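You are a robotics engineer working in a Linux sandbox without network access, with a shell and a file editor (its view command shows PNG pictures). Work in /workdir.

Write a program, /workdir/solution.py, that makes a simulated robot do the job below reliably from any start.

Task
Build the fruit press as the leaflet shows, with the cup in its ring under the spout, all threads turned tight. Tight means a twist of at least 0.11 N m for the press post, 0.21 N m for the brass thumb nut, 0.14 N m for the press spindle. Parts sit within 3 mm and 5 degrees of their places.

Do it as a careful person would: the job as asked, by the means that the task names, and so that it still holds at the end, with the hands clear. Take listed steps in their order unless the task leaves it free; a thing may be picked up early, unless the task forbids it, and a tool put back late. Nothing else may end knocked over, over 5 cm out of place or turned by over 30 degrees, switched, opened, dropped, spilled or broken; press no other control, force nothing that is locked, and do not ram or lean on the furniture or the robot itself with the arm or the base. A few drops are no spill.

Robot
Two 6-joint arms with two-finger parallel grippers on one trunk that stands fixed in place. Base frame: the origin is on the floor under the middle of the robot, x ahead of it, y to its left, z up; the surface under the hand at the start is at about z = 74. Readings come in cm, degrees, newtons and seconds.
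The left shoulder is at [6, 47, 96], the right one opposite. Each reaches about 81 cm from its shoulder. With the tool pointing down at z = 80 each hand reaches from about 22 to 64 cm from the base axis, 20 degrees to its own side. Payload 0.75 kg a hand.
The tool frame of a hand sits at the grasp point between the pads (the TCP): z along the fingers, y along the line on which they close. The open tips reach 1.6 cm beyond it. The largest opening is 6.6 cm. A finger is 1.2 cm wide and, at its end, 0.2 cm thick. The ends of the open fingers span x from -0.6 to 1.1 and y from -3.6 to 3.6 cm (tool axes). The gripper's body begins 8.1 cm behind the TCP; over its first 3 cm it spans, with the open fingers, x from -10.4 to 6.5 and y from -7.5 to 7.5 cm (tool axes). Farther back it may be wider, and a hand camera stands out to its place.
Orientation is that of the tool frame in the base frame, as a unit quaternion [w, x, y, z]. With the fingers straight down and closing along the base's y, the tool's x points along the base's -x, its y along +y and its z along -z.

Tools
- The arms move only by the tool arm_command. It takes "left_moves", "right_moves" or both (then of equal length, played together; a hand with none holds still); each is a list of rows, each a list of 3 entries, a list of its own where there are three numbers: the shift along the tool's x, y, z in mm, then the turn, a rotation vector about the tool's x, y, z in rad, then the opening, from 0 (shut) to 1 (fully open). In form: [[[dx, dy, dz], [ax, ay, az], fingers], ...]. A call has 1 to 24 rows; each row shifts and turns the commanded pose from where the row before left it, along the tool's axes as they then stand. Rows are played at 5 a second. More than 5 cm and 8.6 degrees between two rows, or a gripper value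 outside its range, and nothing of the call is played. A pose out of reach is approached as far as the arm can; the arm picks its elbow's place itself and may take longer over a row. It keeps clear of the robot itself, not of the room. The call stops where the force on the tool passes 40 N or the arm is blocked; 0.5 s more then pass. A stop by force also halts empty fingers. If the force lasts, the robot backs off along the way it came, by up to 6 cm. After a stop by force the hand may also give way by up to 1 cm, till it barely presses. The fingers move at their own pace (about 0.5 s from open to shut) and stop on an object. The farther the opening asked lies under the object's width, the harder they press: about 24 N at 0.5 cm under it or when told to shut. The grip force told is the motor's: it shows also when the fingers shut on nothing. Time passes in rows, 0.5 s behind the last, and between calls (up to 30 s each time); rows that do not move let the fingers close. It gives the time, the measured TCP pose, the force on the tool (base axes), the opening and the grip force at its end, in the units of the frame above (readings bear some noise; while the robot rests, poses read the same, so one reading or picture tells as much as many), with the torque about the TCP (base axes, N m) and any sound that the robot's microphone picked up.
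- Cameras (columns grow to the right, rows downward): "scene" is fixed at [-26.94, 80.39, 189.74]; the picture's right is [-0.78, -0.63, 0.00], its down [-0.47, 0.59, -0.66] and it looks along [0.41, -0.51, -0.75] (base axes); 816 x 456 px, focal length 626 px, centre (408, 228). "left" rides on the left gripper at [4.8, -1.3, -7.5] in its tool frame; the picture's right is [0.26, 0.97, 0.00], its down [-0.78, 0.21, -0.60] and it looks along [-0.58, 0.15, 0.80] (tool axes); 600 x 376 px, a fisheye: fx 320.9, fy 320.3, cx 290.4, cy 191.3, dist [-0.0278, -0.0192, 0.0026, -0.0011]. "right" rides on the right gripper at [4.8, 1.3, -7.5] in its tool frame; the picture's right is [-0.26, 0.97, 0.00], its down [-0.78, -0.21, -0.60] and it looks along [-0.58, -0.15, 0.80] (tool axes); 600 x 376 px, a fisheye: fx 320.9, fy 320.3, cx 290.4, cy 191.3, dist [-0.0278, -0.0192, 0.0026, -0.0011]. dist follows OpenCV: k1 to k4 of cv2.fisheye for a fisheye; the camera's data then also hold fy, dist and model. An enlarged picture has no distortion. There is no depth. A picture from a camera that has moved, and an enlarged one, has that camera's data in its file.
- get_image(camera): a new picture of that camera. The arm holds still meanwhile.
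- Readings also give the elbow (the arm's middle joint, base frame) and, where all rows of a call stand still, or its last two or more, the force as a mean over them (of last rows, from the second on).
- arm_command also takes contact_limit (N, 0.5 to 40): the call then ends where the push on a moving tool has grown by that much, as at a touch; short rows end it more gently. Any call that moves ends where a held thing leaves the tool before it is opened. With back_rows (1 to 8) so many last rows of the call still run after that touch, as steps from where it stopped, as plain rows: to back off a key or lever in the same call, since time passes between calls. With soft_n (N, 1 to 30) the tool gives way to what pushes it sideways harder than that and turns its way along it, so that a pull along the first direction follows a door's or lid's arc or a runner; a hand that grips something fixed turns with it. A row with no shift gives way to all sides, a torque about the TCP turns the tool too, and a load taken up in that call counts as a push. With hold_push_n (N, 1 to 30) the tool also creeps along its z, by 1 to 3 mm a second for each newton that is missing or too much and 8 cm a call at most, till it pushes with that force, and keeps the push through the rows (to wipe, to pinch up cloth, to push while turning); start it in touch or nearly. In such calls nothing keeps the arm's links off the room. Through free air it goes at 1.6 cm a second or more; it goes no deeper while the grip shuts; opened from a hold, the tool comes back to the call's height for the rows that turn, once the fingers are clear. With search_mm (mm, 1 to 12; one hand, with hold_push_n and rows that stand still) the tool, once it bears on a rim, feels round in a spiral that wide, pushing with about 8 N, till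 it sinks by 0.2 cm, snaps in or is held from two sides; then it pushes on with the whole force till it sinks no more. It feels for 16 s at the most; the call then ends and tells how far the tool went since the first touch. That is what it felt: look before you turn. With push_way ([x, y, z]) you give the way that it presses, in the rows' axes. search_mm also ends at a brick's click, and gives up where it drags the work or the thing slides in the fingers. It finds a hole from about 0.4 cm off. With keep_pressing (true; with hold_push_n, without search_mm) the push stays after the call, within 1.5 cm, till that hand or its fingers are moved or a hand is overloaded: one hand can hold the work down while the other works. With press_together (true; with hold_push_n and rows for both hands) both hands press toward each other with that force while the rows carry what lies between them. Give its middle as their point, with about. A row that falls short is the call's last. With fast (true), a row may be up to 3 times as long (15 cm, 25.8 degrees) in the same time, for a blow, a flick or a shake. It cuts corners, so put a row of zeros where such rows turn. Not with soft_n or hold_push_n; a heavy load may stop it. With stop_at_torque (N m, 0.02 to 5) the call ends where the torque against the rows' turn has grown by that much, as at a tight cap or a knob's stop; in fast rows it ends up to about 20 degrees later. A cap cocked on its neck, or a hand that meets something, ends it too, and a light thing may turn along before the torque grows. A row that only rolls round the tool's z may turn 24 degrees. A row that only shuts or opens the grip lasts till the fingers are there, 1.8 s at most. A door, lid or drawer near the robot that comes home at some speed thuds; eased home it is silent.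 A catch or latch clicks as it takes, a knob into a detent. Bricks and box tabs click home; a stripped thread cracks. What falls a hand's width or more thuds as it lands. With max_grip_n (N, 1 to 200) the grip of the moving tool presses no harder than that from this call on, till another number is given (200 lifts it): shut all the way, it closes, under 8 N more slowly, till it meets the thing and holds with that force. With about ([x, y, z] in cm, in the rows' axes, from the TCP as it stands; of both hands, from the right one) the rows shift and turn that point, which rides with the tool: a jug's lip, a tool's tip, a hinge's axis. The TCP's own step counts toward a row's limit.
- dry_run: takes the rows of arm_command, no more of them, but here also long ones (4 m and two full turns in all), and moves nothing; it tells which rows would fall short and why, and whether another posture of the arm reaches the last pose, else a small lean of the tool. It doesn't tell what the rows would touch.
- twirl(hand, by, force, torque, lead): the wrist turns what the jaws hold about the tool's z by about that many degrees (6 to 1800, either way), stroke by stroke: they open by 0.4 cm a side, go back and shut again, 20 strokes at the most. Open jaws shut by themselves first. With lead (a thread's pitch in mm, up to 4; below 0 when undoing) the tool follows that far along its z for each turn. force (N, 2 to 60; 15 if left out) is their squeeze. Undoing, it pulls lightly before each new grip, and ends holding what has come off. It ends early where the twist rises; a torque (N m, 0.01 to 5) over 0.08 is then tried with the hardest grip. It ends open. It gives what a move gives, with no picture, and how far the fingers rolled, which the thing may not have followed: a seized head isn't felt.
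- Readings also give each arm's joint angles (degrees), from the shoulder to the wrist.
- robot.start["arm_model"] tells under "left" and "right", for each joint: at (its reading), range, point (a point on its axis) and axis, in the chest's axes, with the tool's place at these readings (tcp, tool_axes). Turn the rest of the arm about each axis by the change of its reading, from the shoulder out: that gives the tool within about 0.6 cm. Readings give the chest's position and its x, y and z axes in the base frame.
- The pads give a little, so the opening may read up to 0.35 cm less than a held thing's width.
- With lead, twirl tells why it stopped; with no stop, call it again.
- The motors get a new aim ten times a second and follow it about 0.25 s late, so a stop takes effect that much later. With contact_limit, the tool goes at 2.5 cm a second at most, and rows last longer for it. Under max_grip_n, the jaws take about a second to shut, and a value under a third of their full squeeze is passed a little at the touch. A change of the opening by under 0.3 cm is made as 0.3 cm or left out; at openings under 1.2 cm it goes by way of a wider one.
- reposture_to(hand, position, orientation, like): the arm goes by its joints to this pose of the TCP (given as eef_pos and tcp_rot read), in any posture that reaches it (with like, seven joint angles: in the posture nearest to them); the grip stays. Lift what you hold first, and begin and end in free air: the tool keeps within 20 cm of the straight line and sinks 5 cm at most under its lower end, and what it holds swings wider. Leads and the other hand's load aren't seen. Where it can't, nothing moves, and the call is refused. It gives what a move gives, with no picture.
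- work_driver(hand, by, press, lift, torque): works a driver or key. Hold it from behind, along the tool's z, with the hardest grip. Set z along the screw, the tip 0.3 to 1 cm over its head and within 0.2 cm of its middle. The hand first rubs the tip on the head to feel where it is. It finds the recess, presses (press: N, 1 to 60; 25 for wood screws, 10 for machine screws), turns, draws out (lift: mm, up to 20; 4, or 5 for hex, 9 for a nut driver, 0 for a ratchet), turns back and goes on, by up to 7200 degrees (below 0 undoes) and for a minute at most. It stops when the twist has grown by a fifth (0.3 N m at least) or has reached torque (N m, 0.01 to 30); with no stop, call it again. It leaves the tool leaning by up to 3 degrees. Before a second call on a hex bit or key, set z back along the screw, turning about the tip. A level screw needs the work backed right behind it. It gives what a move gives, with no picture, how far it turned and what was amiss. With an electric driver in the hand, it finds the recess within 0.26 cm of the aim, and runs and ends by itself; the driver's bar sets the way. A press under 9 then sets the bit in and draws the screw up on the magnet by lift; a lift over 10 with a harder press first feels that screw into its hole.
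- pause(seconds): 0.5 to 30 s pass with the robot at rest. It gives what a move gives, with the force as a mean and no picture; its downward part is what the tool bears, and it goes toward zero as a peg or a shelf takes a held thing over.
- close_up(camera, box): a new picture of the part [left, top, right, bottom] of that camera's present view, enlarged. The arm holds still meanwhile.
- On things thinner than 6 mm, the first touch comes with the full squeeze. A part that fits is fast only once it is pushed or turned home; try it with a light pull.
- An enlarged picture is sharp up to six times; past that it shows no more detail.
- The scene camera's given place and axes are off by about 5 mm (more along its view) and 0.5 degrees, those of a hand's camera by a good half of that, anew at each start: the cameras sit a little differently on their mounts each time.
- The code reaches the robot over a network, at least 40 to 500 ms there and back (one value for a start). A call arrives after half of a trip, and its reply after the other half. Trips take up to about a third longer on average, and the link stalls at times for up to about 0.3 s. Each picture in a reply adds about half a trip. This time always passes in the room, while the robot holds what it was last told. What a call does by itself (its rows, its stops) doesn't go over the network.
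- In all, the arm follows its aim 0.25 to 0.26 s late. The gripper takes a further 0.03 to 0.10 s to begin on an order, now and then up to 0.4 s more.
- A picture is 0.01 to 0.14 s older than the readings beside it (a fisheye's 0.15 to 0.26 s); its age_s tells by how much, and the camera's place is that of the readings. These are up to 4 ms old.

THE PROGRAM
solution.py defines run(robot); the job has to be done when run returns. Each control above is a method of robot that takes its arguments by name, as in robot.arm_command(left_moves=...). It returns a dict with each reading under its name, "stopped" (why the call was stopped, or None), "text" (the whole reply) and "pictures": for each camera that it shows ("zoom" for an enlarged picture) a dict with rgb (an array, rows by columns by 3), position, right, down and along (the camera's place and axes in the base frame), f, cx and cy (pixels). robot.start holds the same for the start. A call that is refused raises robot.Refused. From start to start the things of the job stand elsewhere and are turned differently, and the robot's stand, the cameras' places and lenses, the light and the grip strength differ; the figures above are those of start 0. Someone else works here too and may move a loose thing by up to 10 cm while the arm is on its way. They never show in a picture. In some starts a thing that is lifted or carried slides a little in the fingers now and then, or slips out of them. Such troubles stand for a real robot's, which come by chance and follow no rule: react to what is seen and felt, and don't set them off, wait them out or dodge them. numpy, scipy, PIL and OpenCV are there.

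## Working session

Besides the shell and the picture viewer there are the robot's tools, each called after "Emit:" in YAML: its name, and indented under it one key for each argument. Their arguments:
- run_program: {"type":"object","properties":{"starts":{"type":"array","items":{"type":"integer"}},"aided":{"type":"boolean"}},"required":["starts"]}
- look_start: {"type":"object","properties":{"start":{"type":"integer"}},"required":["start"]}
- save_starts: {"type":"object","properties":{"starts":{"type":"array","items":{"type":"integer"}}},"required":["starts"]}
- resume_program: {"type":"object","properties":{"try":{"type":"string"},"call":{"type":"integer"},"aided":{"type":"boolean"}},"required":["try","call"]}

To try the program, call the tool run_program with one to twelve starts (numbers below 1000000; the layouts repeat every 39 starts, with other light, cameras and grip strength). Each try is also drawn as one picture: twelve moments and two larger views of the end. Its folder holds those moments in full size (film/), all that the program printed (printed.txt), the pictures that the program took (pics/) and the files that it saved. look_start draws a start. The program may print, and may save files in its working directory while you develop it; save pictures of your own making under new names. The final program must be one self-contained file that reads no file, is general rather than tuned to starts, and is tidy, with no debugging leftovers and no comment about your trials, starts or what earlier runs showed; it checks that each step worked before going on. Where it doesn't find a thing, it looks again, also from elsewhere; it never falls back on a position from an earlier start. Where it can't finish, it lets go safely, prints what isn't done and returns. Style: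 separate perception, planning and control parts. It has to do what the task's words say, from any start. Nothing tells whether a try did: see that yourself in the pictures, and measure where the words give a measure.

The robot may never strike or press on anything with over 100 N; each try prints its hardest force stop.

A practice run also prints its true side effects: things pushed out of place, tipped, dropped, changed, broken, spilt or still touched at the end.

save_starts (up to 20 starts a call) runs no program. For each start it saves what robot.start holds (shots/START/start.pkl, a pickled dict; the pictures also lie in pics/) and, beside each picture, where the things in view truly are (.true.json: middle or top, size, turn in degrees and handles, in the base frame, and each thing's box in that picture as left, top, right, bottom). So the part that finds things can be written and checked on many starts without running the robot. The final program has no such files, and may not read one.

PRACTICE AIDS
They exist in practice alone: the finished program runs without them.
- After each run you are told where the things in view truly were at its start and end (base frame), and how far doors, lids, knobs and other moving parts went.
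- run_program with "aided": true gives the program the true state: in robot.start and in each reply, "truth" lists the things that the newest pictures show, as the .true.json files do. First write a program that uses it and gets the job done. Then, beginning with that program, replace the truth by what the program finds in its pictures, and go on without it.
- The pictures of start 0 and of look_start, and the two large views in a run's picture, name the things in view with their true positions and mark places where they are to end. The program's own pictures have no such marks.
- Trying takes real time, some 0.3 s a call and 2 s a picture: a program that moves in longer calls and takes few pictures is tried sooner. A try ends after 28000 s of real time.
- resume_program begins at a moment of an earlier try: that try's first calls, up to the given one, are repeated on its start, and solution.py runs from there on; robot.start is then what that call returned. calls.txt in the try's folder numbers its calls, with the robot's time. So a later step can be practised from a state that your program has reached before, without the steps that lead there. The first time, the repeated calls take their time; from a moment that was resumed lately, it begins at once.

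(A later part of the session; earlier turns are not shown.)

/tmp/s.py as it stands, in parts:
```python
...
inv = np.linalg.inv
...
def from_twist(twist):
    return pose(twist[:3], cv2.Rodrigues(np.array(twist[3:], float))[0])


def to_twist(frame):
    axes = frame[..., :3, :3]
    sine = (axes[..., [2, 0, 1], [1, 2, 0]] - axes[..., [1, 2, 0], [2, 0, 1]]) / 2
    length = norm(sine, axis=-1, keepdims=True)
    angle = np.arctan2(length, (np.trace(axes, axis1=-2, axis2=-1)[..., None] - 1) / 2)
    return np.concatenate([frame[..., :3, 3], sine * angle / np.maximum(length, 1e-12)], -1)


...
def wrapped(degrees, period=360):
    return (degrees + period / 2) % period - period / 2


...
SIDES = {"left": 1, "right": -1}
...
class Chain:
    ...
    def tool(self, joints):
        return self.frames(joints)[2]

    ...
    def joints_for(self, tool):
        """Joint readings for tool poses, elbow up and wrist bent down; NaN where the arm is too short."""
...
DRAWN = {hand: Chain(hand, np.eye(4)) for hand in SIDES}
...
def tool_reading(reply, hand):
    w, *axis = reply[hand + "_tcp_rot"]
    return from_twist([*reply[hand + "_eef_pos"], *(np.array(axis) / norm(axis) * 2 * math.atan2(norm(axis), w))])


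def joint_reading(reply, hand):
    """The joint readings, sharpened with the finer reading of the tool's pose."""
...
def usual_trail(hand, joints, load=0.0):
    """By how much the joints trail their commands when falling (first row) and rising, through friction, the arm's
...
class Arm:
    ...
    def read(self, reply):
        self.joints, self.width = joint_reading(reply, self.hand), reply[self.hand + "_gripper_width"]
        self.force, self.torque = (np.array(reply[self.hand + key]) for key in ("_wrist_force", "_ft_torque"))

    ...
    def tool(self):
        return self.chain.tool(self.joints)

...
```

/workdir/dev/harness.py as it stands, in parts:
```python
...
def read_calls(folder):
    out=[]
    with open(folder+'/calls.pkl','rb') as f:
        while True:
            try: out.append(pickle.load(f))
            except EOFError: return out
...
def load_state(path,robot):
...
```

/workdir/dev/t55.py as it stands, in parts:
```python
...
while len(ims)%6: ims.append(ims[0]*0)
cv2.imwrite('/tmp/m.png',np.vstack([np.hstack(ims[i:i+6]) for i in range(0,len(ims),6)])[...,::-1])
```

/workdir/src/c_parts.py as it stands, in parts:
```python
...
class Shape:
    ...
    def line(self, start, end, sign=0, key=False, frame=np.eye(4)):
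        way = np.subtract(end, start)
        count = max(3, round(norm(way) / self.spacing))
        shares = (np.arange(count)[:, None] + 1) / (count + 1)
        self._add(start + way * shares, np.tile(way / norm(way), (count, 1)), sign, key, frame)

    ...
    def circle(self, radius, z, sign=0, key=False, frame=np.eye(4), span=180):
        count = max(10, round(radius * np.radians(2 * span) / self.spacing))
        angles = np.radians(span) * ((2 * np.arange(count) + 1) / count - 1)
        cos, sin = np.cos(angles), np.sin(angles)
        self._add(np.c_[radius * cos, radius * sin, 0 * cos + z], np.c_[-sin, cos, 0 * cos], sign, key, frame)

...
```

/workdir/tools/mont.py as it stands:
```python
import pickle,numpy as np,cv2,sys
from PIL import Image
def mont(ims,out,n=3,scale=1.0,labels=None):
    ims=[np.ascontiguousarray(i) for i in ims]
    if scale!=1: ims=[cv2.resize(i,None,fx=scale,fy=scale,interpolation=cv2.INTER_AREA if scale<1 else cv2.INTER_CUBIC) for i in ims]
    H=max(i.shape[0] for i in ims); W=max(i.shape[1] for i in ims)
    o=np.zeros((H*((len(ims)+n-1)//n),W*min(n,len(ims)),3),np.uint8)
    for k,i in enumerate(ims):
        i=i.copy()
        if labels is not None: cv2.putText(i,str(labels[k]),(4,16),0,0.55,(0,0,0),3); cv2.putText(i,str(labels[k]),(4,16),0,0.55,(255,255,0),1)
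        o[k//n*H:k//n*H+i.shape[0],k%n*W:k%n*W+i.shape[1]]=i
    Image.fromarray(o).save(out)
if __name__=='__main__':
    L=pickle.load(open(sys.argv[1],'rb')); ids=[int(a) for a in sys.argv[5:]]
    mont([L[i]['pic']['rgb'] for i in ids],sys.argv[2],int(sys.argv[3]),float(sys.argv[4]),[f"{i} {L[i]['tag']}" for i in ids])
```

```bash
cd /workdir; export OMP_NUM_THREADS=1 OPENBLAS_NUM_THREADS=1; cat > dev/t71.py <<'E'
exec(open('/workdir/dev/lib.py').read())
np.set_printoptions(suppress=True,linewidth=220,precision=2)
def commands(folder,hand):
    T=None; out=[]
    for i,(n,kw,e) in enumerate(read_calls(folder)):
        if n=='reposture_to' and kw['hand']==hand:
            T=tool_reading({hand+'_tcp_rot':kw['orientation'],hand+'_eef_pos':kw['position']},hand)
        elif n=='arm_command' and hand+'_moves' in kw and T is not None:
            if e.get('stopped'): T=None; continue
            T0=T
            for r in kw[hand+'_moves']: T=T@from_twist([*(np.array(r[0])/10),*r[1]])
            q=joint_reading(e,hand); out.append((i+1,q,DRAWN[hand].joints_for(T),DRAWN[hand].joints_for(T0),e))
    return out
if __name__=='__main__':
  folder,hand,a,b=sys.argv[1],sys.argv[2],int(sys.argv[3]),int(sys.argv[4])
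  for n,q,c,c0,e in commands(folder,hand):
    if a<=n<=b: print(n,q.round(1),'cmd-q',wrapped(c-q),'model',usual_trail(hand,q)[:,1:3].T.ravel(),'dcmd',(c-c0)[1:3].round(1))
E
python dev/t71.py runs/037_start35 right 712 772; python - <<'E'
exec(open('/workdir/dev/lib.py').read())
for f in sorted(glob.glob('/workdir/runs/037_start35/state/*'),key=lambda f:int(f.split('/')[-1].split('_')[0]))[12:19]:
    J=load_state(f,None); print(f.split('/')[-1],J.arms['right'].extra_trail.round(2).tolist())
E
```

```text
712 [ 34.3  13.8 133.8  20.9  21.2 -57.4] cmd-q [ 1.96  3.94 -1.16  5.39 -3.46 -3.52] model [-1.22 -0.18 -0.66  0.14] dcmd [ 0.4 -0.1]
713 [ 34.2  13.9 133.8  21.   21.2 -57.4] cmd-q [ 1.97  3.85 -1.13  5.28 -3.42 -3.54] model [-1.22 -0.18 -0.66  0.14] dcmd [0. 0.]
714 [ 34.3   5.5 133.1  14.6  29.9 -52.2] cmd-q [ 1.89  2.12 -0.51  2.02 -3.73 -0.01] model [-1.2  -0.18 -0.73  0.11] dcmd [-10.1  -0.1]
716 [55.3 35.6 50.7 -6.4 78.2 14.5] cmd-q [ 0.72  1.1  -0.33  0.18 -2.25  1.21] model [-2.11 -0.36 -0.93  0.01] dcmd [ 29.1 -82.2]
719 [55.3 36.7 48.5 -6.5 79.9 14.5] cmd-q [ 0.82  1.19 -0.27  0.3  -2.33  1.3 ] model [-2.11 -0.36 -0.93  0.01] dcmd [ 1.2 -2.1]
720 [55.4 36.6 50.6 -6.  77.9 14.8] cmd-q [ 0.74 -0.84  0.62  0.41 -2.48  1.05] model [-2.12 -0.36 -0.93  0.01] dcmd [-2.1  3. ]
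721 [55.5 37.7 48.1 -6.8 79.6 15.1] cmd-q [ 0.74 -1.15  1.8   0.24 -3.51  1.17] model [-2.13 -0.36 -0.93  0.01] dcmd [ 0.8 -1.4]
722 [55.6 37.9 48.6 -5.9 79.  15.4] cmd-q [ 0.71 -1.07  0.89  0.32 -2.85  1.12] model [-2.13 -0.36 -0.93  0.01] dcmd [ 0.2 -0.4]
723 [55.7 37.9 48.5 -6.8 78.8 15.4] cmd-q [ 0.68 -0.98  0.9   0.14 -2.72  1.21] model [-2.13 -0.36 -0.93  0.01] dcmd [ 0.1 -0.1]
724 [55.7 38.2 47.9 -6.2 79.1 15.8] cmd-q [ 0.67 -1.2   1.23  0.48 -2.9   0.87] model [-2.13 -0.36 -0.93  0.01] dcmd [ 0.1 -0.2]
725 [55.7 37.8 48.5 -6.7 78.8 15.4] cmd-q [ 0.66 -0.91  0.84  0.06 -2.67  1.16] model [-2.13 -0.36 -0.93  0.01] dcmd [-0.   0.1]
726 [55.7 37.7 52.1 -6.8 75.5 15.4] cmd-q [ 0.62  1.3   0.82  0.17 -2.92  1.47] model [-2.13 -0.36 -0.93  0.01] dcmd [2.1 3.6]
727 [55.6 37.7 52.  -6.6 75.7 14.4] cmd-q [ 0.5  -1.04  0.08  0.27 -1.2   0.66] model [-2.13 -0.36 -0.93  0.01] dcmd [-2.4 -0.8]
728 [55.6 37.5 52.  -6.6 77.  13.9] cmd-q [ 0.5  -0.8   0.05  0.31 -2.49  1.14] model [-2.12 -0.36 -0.93  0.02] dcmd [0. 0.]
729 [55.6 35.6 48.7 -6.6 82.1 14. ] cmd-q [ 0.66 -1.21  0.93  0.31 -2.9   1.09] model [-2.09 -0.35 -0.92  0.02] dcmd [-2.2 -2.4]
730 [55.6 34.8 41.4 -6.6 90.2 12.1] cmd-q [ 0.73 -1.82  2.61  0.3  -3.75  0.95] model [-2.05 -0.35 -0.91  0.02] dcmd [-1.4 -5.7]
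736 [ 42.7  50.   28.3  28.   98.6 -82.7] cmd-q [ 0.63 -0.39  2.79  0.79 -3.61 -0.99] model [-2.16 -0.37 -0.88  0.04] dcmd [ 16.6 -12.8]
737 [ 43.6  48.1  35.2  27.4  93.8 -84.4] cmd-q [ 0.92 -1.35  1.67  0.41 -3.11 -0.56] model [-2.16 -0.37 -0.89  0.04] dcmd [-2.9  5.8]
738 [ 43.6  47.7  35.6  27.1  93.3 -84.5] cmd-q [ 1.   -0.97  1.36  0.75 -2.58 -0.44] model [-2.16 -0.37 -0.89  0.03] dcmd [0. 0.]
739 [ 43.3  47.6  34.7  27.1  95.  -84.5] cmd-q [ 0.67 -0.79  1.16  0.74 -2.87 -0.31] model [-2.15 -0.37 -0.88  0.04] dcmd [ 0. -1.]
740 [ 43.3  47.6  33.2  27.1  96.  -84.1] cmd-q [ 0.67 -0.75  2.67  0.79 -3.8  -0.67] model [-2.15 -0.37 -0.88  0.04] dcmd [0. 0.]
741 [ 42.1  51.8  19.7  28.4 105.1 -80.7] cmd-q [ 0.55 -2.29  6.47  0.27 -5.22 -1.51] model [-2.14 -0.36 -0.86  0.05] dcmd [ 2.7 -9.7]
742 [ 47.1  35.9  39.7   7.6  97.1 -86. ] cmd-q [ 0.93 -2.18  3.55  0.21 -4.02  0.63] model [-2.02 -0.34 -0.89  0.03] dcmd [-15.8  17.1]
744 [ 63.9  41.4  30.4 -13.1 101.  -33.6] cmd-q [ 0.63 -0.02  1.76  0.29 -3.06  1.71] model [-2.07 -0.35 -0.88  0.04] dcmd [  7.7 -11. ]
746 [ 42.8  49.   29.9  27.7  97.3 -83.2] cmd-q [ 0.58  0.44  1.71  0.94 -2.99 -0.55] model [-2.16 -0.37 -0.88  0.04] dcmd [ 8.1 -0.6]
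747 [ 43.8  48.2  36.1  27.2  93.  -84.3] cmd-q [ 0.87  0.53  1.12  0.6  -2.71 -0.52] model [-2.17 -0.37 -0.89  0.04] dcmd [-0.7  5.6]
748 [ 43.6  48.2  36.6  27.5  91.8 -84.6] cmd-q [ 1.08  0.55  0.6   0.31 -1.54 -0.28] model [-2.17 -0.37 -0.89  0.03] dcmd [0. 0.]
749 [ 64.8  44.8  42.6 -32.   87.2  82.4] cmd-q [ 0.23  1.52 -1.86 -0.22 -0.05  1.42] model [-2.15 -0.37 -0.9   0.03] dcmd [-2.4  3.5]
750 [53.9 24.  77.5 -1.7 47.5 -1.8] cmd-q [ 0.63 -0.16  0.35  0.5  -2.78  0.77] model [-2.   -0.34 -0.97 -0.  ] dcmd [-22.5  37. ]
751 [ 43.8  47.7  36.6  27.6  92.7 -84.3] cmd-q [ 0.69  0.98 -0.04  0.79 -2.24 -0.49] model [-2.16 -0.37 -0.89  0.03] dcmd [ 24.8 -41.3]
752 [ 42.7  47.7  36.1  27.7  92.7 -84.4] cmd-q [ 1.79  1.06  0.43  0.69 -2.23 -0.35] model [-2.16 -0.37 -0.89  0.03] dcmd [0. 0.]
753 [ 42.6  48.   35.1  27.7  94.  -84.1] cmd-q [ 0.6  -1.19  1.54  0.79 -2.72 -0.56] model [-2.16 -0.37 -0.89  0.04] dcmd [-1.9  0.1]
754 [ 42.5  47.9  34.9  27.7  94.2 -84. ] cmd-q [ 0.68 -1.09  1.74  0.77 -2.95 -0.59] model [-2.16 -0.37 -0.89  0.04] dcmd [0. 0.]
755 [ 41.3  49.9  26.1  28.4 101.  -81.4] cmd-q [ 0.57 -0.62  3.11  0.62 -3.56 -1.04] model [-2.15 -0.37 -0.87  0.04] dcmd [ 2.5 -7.4]
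756 [ 41.   51.6  21.4  28.8 104.1 -80. ] cmd-q [ 0.6  -1.19  3.46  0.67 -3.51 -0.97] model [-2.15 -0.37 -0.86  0.05] dcmd [ 1.1 -4.3]
757 [ 47.3  36.2  39.2   7.7  97.1 -85.4] cmd-q [ 0.88 -2.46  4.08  0.06 -4.35  0.23] model [-2.03 -0.34 -0.89  0.03] dcmd [-16.7  18.4]
759 [ 64.   41.1  31.2 -13.1 100.2 -33.6] cmd-q [ 0.63  0.28  1.32  0.3  -2.65  1.55] model [-2.07 -0.35 -0.88  0.04] dcmd [  7.6 -10.7]
761 [ 42.9  48.7  31.1  27.6  96.6 -83. ] cmd-q [ 0.64  0.75  0.9   0.94 -2.75 -0.56] model [-2.16 -0.37 -0.88  0.04] dcmd [ 8.1 -0.5]
762 [ 43.8  48.2  36.6  27.1  92.4 -84.1] cmd-q [ 0.88  0.57  0.74  0.76 -2.6  -0.6 ] model [-2.17 -0.37 -0.89  0.03] dcmd [-0.7  5.4]
763 [ 43.7  48.3  36.5  27.1  92.  -84.2] cmd-q [ 0.98  0.44  0.91  0.73 -2.14 -0.53] model [-2.17 -0.37 -0.89  0.03] dcmd [0. 0.]
764 [ 64.8  44.7  43.2 -32.1  86.8  82.6] cmd-q [ 0.27  1.69 -2.08 -0.1  -0.07  1.17] model [-2.15 -0.37 -0.9   0.03] dcmd [-2.4  3.7]
765 [54.  24.2 77.3 -1.5 47.2 -1.8] cmd-q [ 0.6  -0.27  0.52  0.15 -2.84  0.96] model [-2.01 -0.34 -0.97 -0.  ] dcmd [-22.5  36.8]
766 [ 43.8  47.7  37.1  27.5  92.4 -84.4] cmd-q [ 0.77  1.05 -0.15  0.77 -2.3  -0.31] model [-2.16 -0.37 -0.89  0.03] dcmd [ 24.8 -41. ]
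767 [ 43.6  48.   36.6  27.6  91.9 -84.5] cmd-q [ 0.95  0.76  0.31  0.64 -1.83 -0.21] model [-2.17 -0.37 -0.89  0.03] dcmd [0. 0.]
768 [ 65.   44.3  43.3 -32.3  86.7  82.4] cmd-q [ 0.07  2.24 -2.25  0.1  -0.18  1.4 ] model [-2.15 -0.37 -0.9   0.03] dcmd [-2.2  4.2]
769 [54.  24.1 77.6 -1.6 46.7 -1.6] cmd-q [ 0.7  -0.12  0.3   0.06 -2.53  1.19] model [-2.01 -0.34 -0.97 -0.  ] dcmd [-22.5  36.8]
770 [ 43.9  48.   36.8  27.5  92.4 -84.1] cmd-q [ 0.73  0.87  0.13  0.67 -2.48 -0.53] model [-2.17 -0.37 -0.89  0.03] dcmd [ 24.8 -40.9]
771 [ 43.7  48.1  36.6  27.5  91.7 -84.1] cmd-q [ 0.85  0.77  0.32  0.69 -1.86 -0.53] model [-2.17 -0.37 -0.89  0.03] dcmd [0. 0.]
772 [ 64.6  44.3  43.6 -32.2  86.2  82.5] cmd-q [ 0.42  2.29 -2.36 -0.03  0.12  1.38] model [-2.15 -0.37 -0.9   0.03] dcmd [-2.3  4.3]
329_ram.pkl [[0.02, -0.08, 0.07, 0.1, -0.1, -0.02], [0.0, -0.05, 0.1, 0.05, -0.14, 0.08]]
443_leftpost.pkl [[0.02, -0.15, 0.25, 0.1, -0.12, -0.02], [-0.01, -0.11, 0.1, 0.05, -0.19, 0.03]]
563_rightpost.pkl [[-0.04, -0.27, 0.21, 0.22, -0.31, -0.18], [-0.05, -0.17, 0.26, 0.3, -0.18, -0.08]]
602_yoke.pkl [[0.19, 0.03, 0.27, 0.29, -0.44, -0.34], [0.09, -0.0, 0.53, 0.48, -0.48, -0.1]]
705_leftnut.pkl [[0.36, 0.03, 0.36, 0.3, -0.74, -0.54], [0.21, 0.2, 0.73, 0.68, -0.58, -0.1]]
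738_stuckrightnut.pkl [[0.49, 0.27, 0.7, 0.4, -1.04, -0.54], [0.38, 0.44, 0.81, 0.73, -1.08, -0.03]]
752_stuckrightnut.pkl [[0.59, 0.33, 0.99, 0.43, -1.44, -0.32], [0.45, 0.48, 0.87, 0.57, -1.38, -0.03]]
```

```bash
cd /workdir; export OMP_NUM_THREADS=1 OPENBLAS_NUM_THREADS=1; cat > dev/t72.py <<'E'
exec(open('/workdir/dev/t71.py').read().split("if __name__")[0])
img=np.full((1400,1500,3),255,np.uint8); row=0
for s in map(int,sys.argv[2:]):
  for hand in SIDES:
    L=commands(f'/workdir/runs/{sys.argv[1]}_start{s}',hand); y0=88+175*row; row+=1
    cv2.line(img,(0,y0),(1500,y0),(0,0,0)); cv2.putText(img,f'{s} {hand}',(0,y0-60),0,.5,(0,0,0))
    for d in (-60,60): cv2.line(img,(0,y0+d),(1500,y0+d),(220,220,220))
    for n,q,c,c0,e in L:
        if np.isnan(c).any(): continue
        A,B=DRAWN[hand].tool(q+usual_trail(hand,q).mean(0)),DRAWN[hand].tool(c)
        r=np.degrees(to_twist(B@inv(A))[3:])
        for k,col in enumerate(((0,0,255),(0,160,0),(255,0,0))): cv2.circle(img,(int(n*1.3),int(y0-np.clip(30*r[k],-85,85))),1,col,-1)
for n in range(0,1200,100): cv2.putText(img,str(n),(int(n*1.3),12),0,.4,(0,0,0))
cv2.imwrite('/tmp/m.png',img)
E
python dev/t72.py 037 35 36 16 22; grep DONE runs/037_start35/notes.txt | tr '\n' ' '
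```

```text
[66] DONE survey  [92] DONE s54  [113] DONE s18  [133] DONE s-18  [156] DONE s-54  [176] DONE s-90  [195] DONE s-126  [216] DONE s-162  [241] DONE s162  [261] DONE s126  [286] DONE s90  [307] DONE hoop  [329] DONE ram  [443] DONE leftpost  [563] DONE rightpost  [602] DONE yoke  [705] DONE leftnut  [851] DONE rightnut  
```

View /tmp/m.png

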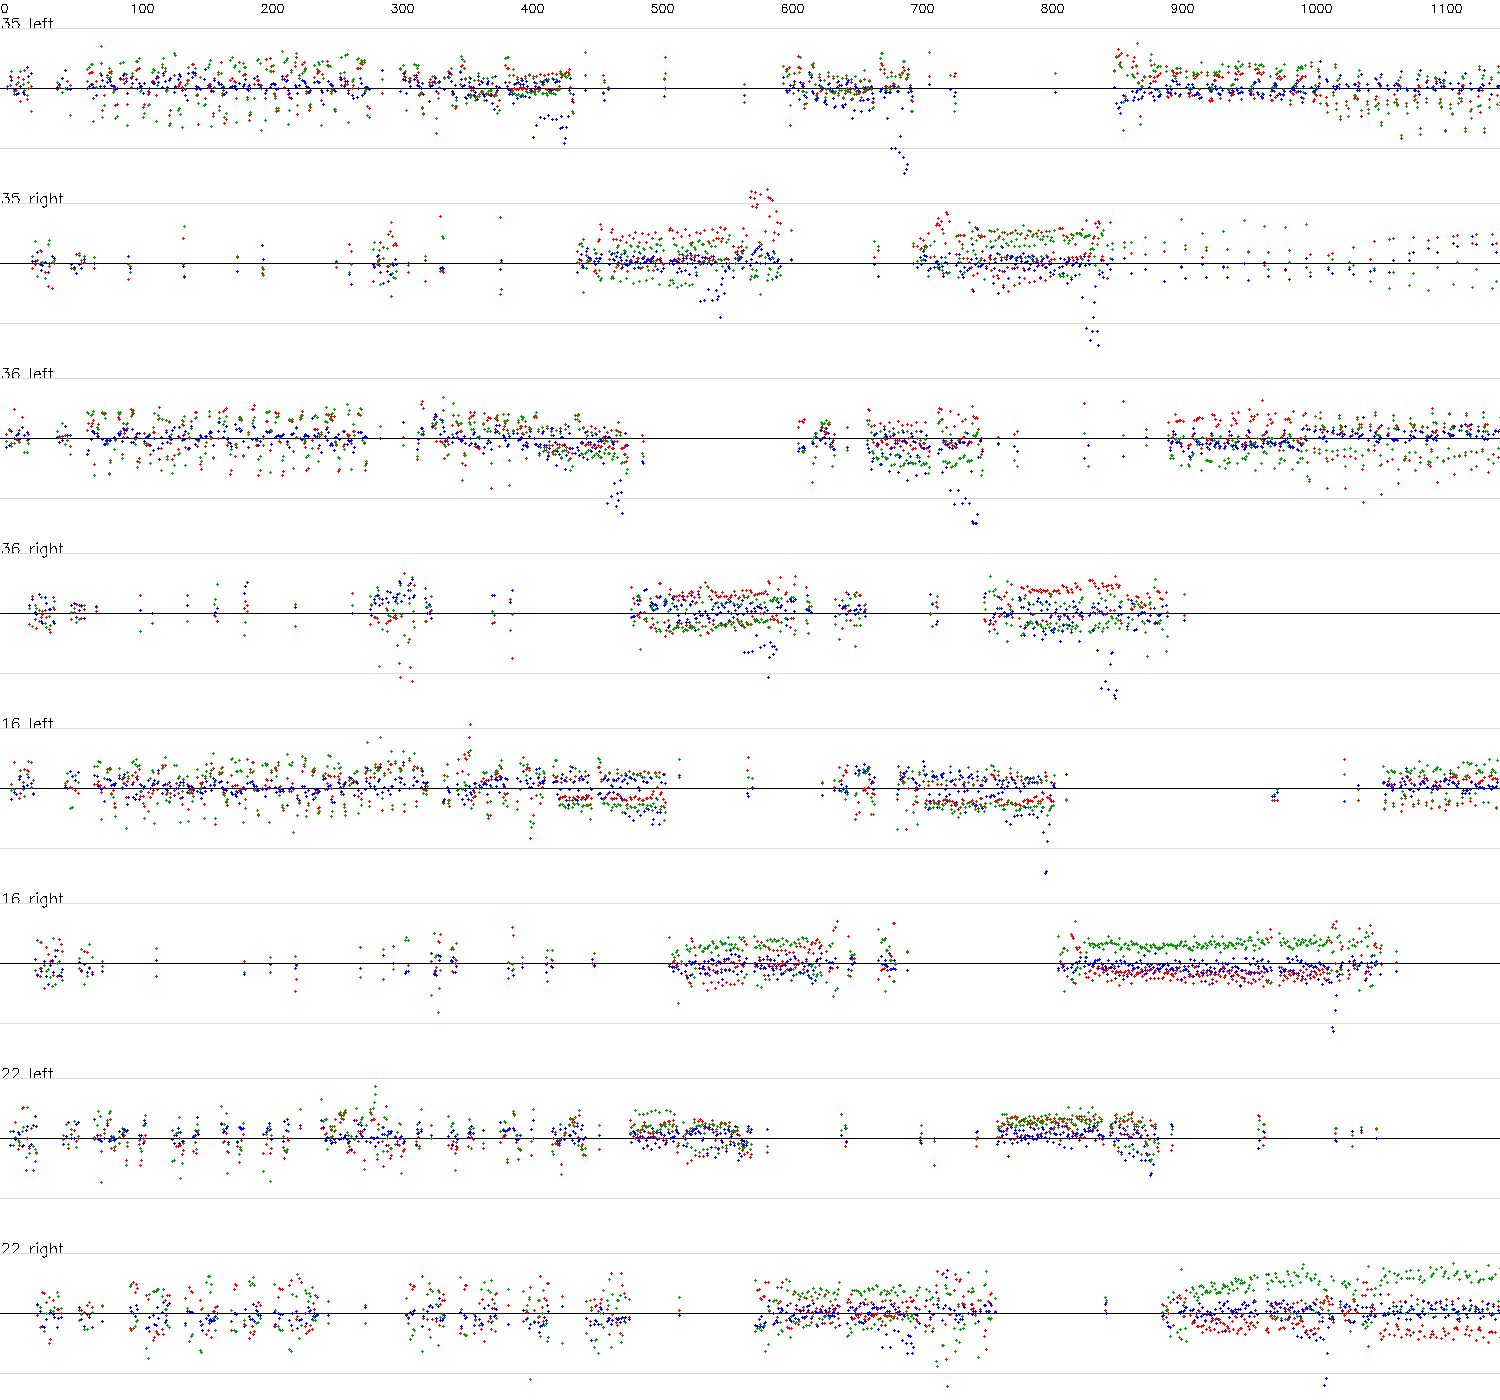

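```bash
cd /workdir; export OMP_NUM_THREADS=1 OPENBLAS_NUM_THREADS=1; sed -i 's/r=np.degrees(to_twist(B@inv(A))\[3:\])/r=(B-A)[:3,3]/' dev/t72.py; python dev/t72.py 037 35 36 16 22
```

```text
(no output)
```

View /tmp/m.png

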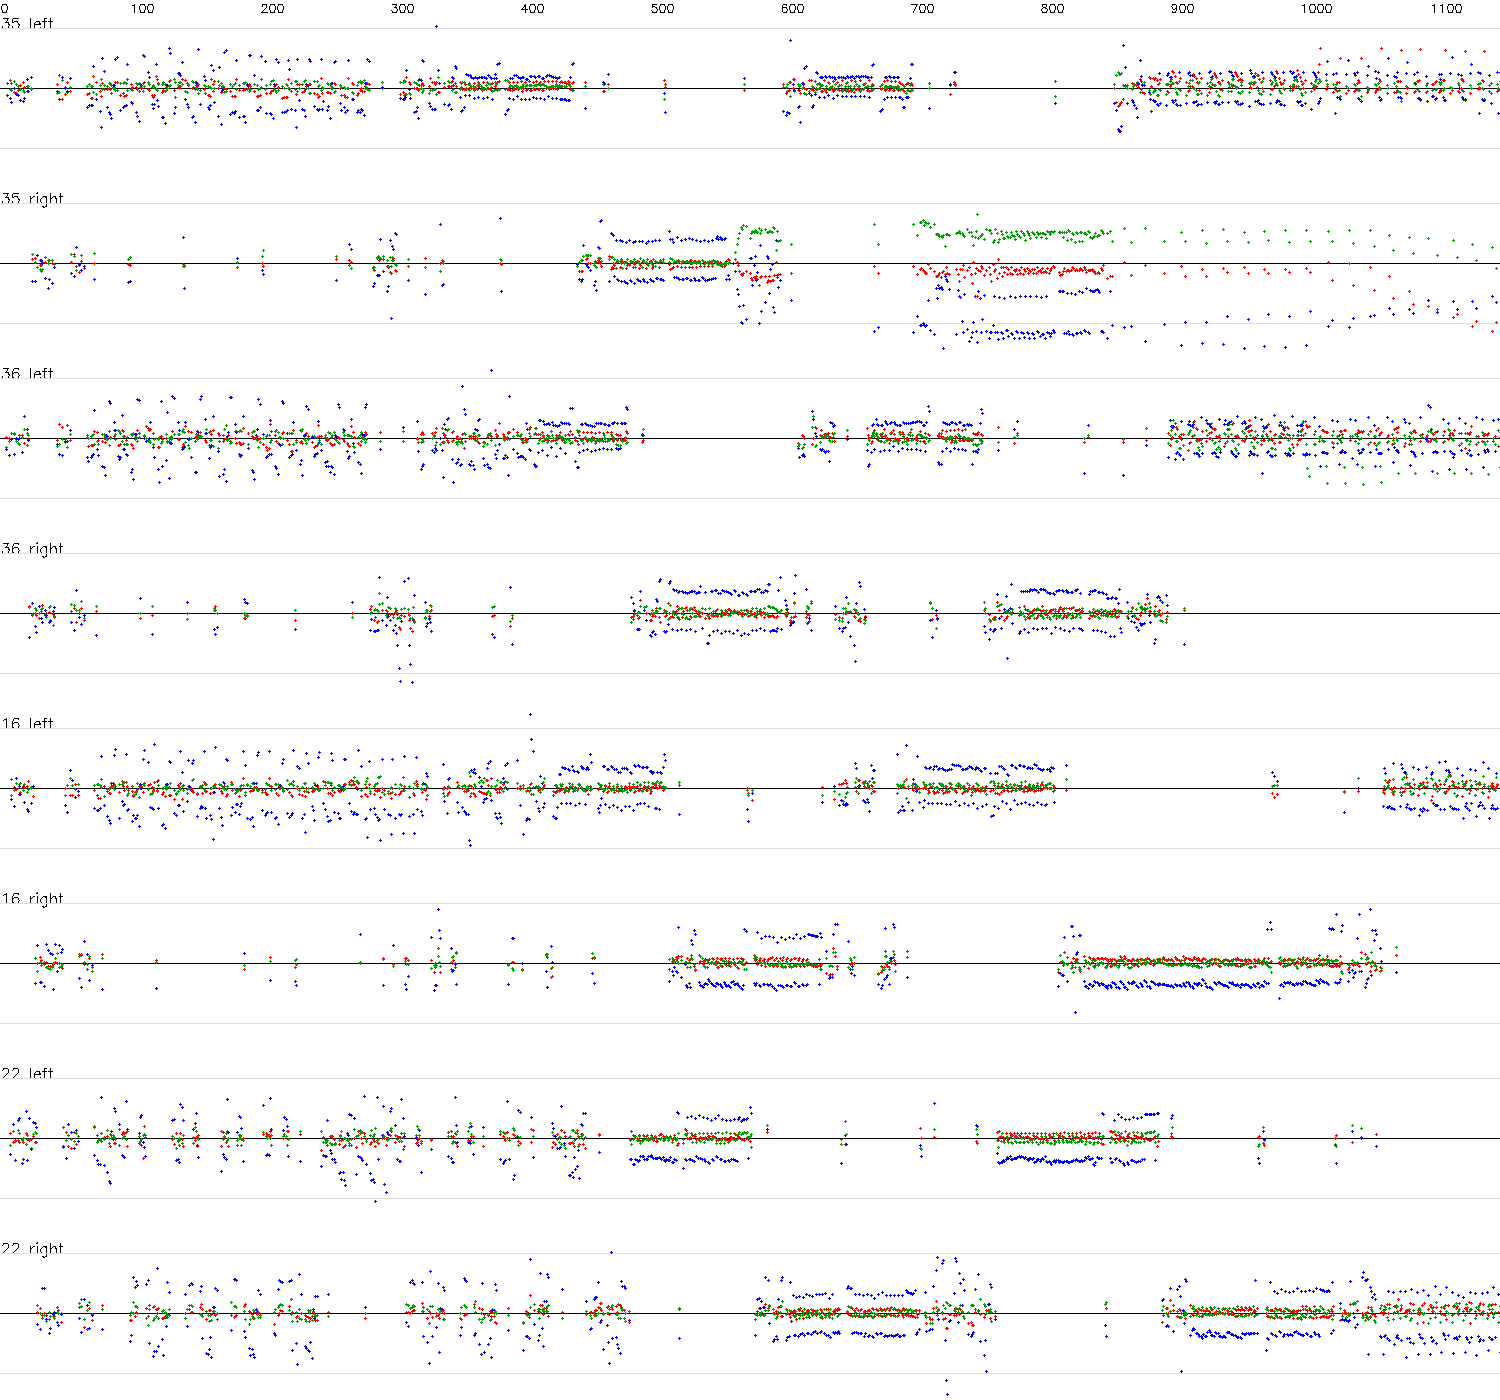

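```bash
cd /workdir; wc -l src/*; ls dev runs | head -150
```

```text
   185 src/a_geometry.py
   121 src/b_robot.py
   424 src/c_parts.py
   312 src/d_vision.py
   328 src/e_scene.py
   372 src/f_planning.py
   233 src/g_control.py
   559 src/h_job.py
  2534 total
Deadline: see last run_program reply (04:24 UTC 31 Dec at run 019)
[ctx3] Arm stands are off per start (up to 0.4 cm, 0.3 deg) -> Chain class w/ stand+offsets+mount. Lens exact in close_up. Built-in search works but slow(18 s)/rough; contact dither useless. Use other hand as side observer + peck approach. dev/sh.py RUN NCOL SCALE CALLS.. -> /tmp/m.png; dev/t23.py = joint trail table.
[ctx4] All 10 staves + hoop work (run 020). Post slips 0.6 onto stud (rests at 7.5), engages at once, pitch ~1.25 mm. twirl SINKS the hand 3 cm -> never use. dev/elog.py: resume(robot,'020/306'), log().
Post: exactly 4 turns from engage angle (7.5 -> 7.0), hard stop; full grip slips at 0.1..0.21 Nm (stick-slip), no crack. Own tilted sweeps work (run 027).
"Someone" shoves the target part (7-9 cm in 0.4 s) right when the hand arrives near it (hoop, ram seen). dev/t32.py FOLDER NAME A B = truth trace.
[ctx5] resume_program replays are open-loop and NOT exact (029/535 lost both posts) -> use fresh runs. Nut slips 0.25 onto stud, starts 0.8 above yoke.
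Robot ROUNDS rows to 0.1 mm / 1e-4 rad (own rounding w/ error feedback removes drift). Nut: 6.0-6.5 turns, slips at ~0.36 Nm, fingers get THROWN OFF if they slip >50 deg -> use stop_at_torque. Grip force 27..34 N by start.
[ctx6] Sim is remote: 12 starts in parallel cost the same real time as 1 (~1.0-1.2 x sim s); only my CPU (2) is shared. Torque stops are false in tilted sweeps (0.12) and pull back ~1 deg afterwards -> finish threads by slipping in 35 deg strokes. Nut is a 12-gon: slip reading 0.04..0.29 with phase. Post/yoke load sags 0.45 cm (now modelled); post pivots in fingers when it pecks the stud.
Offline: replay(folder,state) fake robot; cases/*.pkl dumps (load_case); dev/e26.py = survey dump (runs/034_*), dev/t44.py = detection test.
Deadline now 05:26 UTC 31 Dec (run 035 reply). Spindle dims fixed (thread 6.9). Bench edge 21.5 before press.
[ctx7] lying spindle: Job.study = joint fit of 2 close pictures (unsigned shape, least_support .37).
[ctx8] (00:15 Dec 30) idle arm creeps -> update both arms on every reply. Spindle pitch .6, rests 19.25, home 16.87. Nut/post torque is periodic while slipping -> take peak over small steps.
dev:
Ms.pkl
a.txt
bases.pkl
e1.py
e10.py
e11.py
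e12.py
e2.py
e20.py
e21.py
e22.py
e23.py
e24.py
e25.py
e26.py
e27.py
e28.py
e3.py
e30.py
e4.py
e5.py
e6.py
e7.py
e8.py
e9.py
ed.py
elog.py
fit_cup.pkl
fit_hoop.pkl
fit_rack.pkl
fit_ram.pkl
fit_stave.pkl
fit_yoke.pkl
harness.py
k0.py
layouts.pkl
lib.py
lint.py
m0.py
m1.py
m2.py
m3.py
m4.py
m_base.py
m_parts.py
mounts.pkl
old
sh.py
sight.pkl
sight2.pkl
t1.py
t10.py
t11.py
t12.py
t13.py
t14.py
t15.py
t16.py
t17.py
t18.py
t19.py
t2.py
t20.py
t21.py
t22.py
t23.py
t24.py
t25.py
t26.py
t27.py
t28.py
t29.py
t3.py
t30.py
t31.py
t32.py
t33.py
t34.py
t35.py
t36.py
t37.py
t38.py
t39.py
t4.py
t40.py
t41.py
t42.py
t43.py
t44.py
t45.py
t46.py
t47.py
t48.py
t49.py
t5.py
t50.py
t51.py
t52.py
t53.py
t54.py
t55.py
t56.py
t57.py
t6.py
t60.py
t61.py
t62.py
t63.py
t64.py
t65.py
t66.py
t67.py
t68.py
t69.py
t7.py
t70.py
t71.py
t72.py
t8.py
t9.py
tw.sh
use.sh

runs:
003_start2
004_start2
005_start34
006_start34
007_start11
007_start22
008_start34
009_start22
010_start34
011_start34
012_start34
013_start14
013_start23
013_start34
014_start1
014_start10
014_start23
015_start23
016_start23
017_start23
018_start23
019_start23
019_start26
020_start23
020_start26
```

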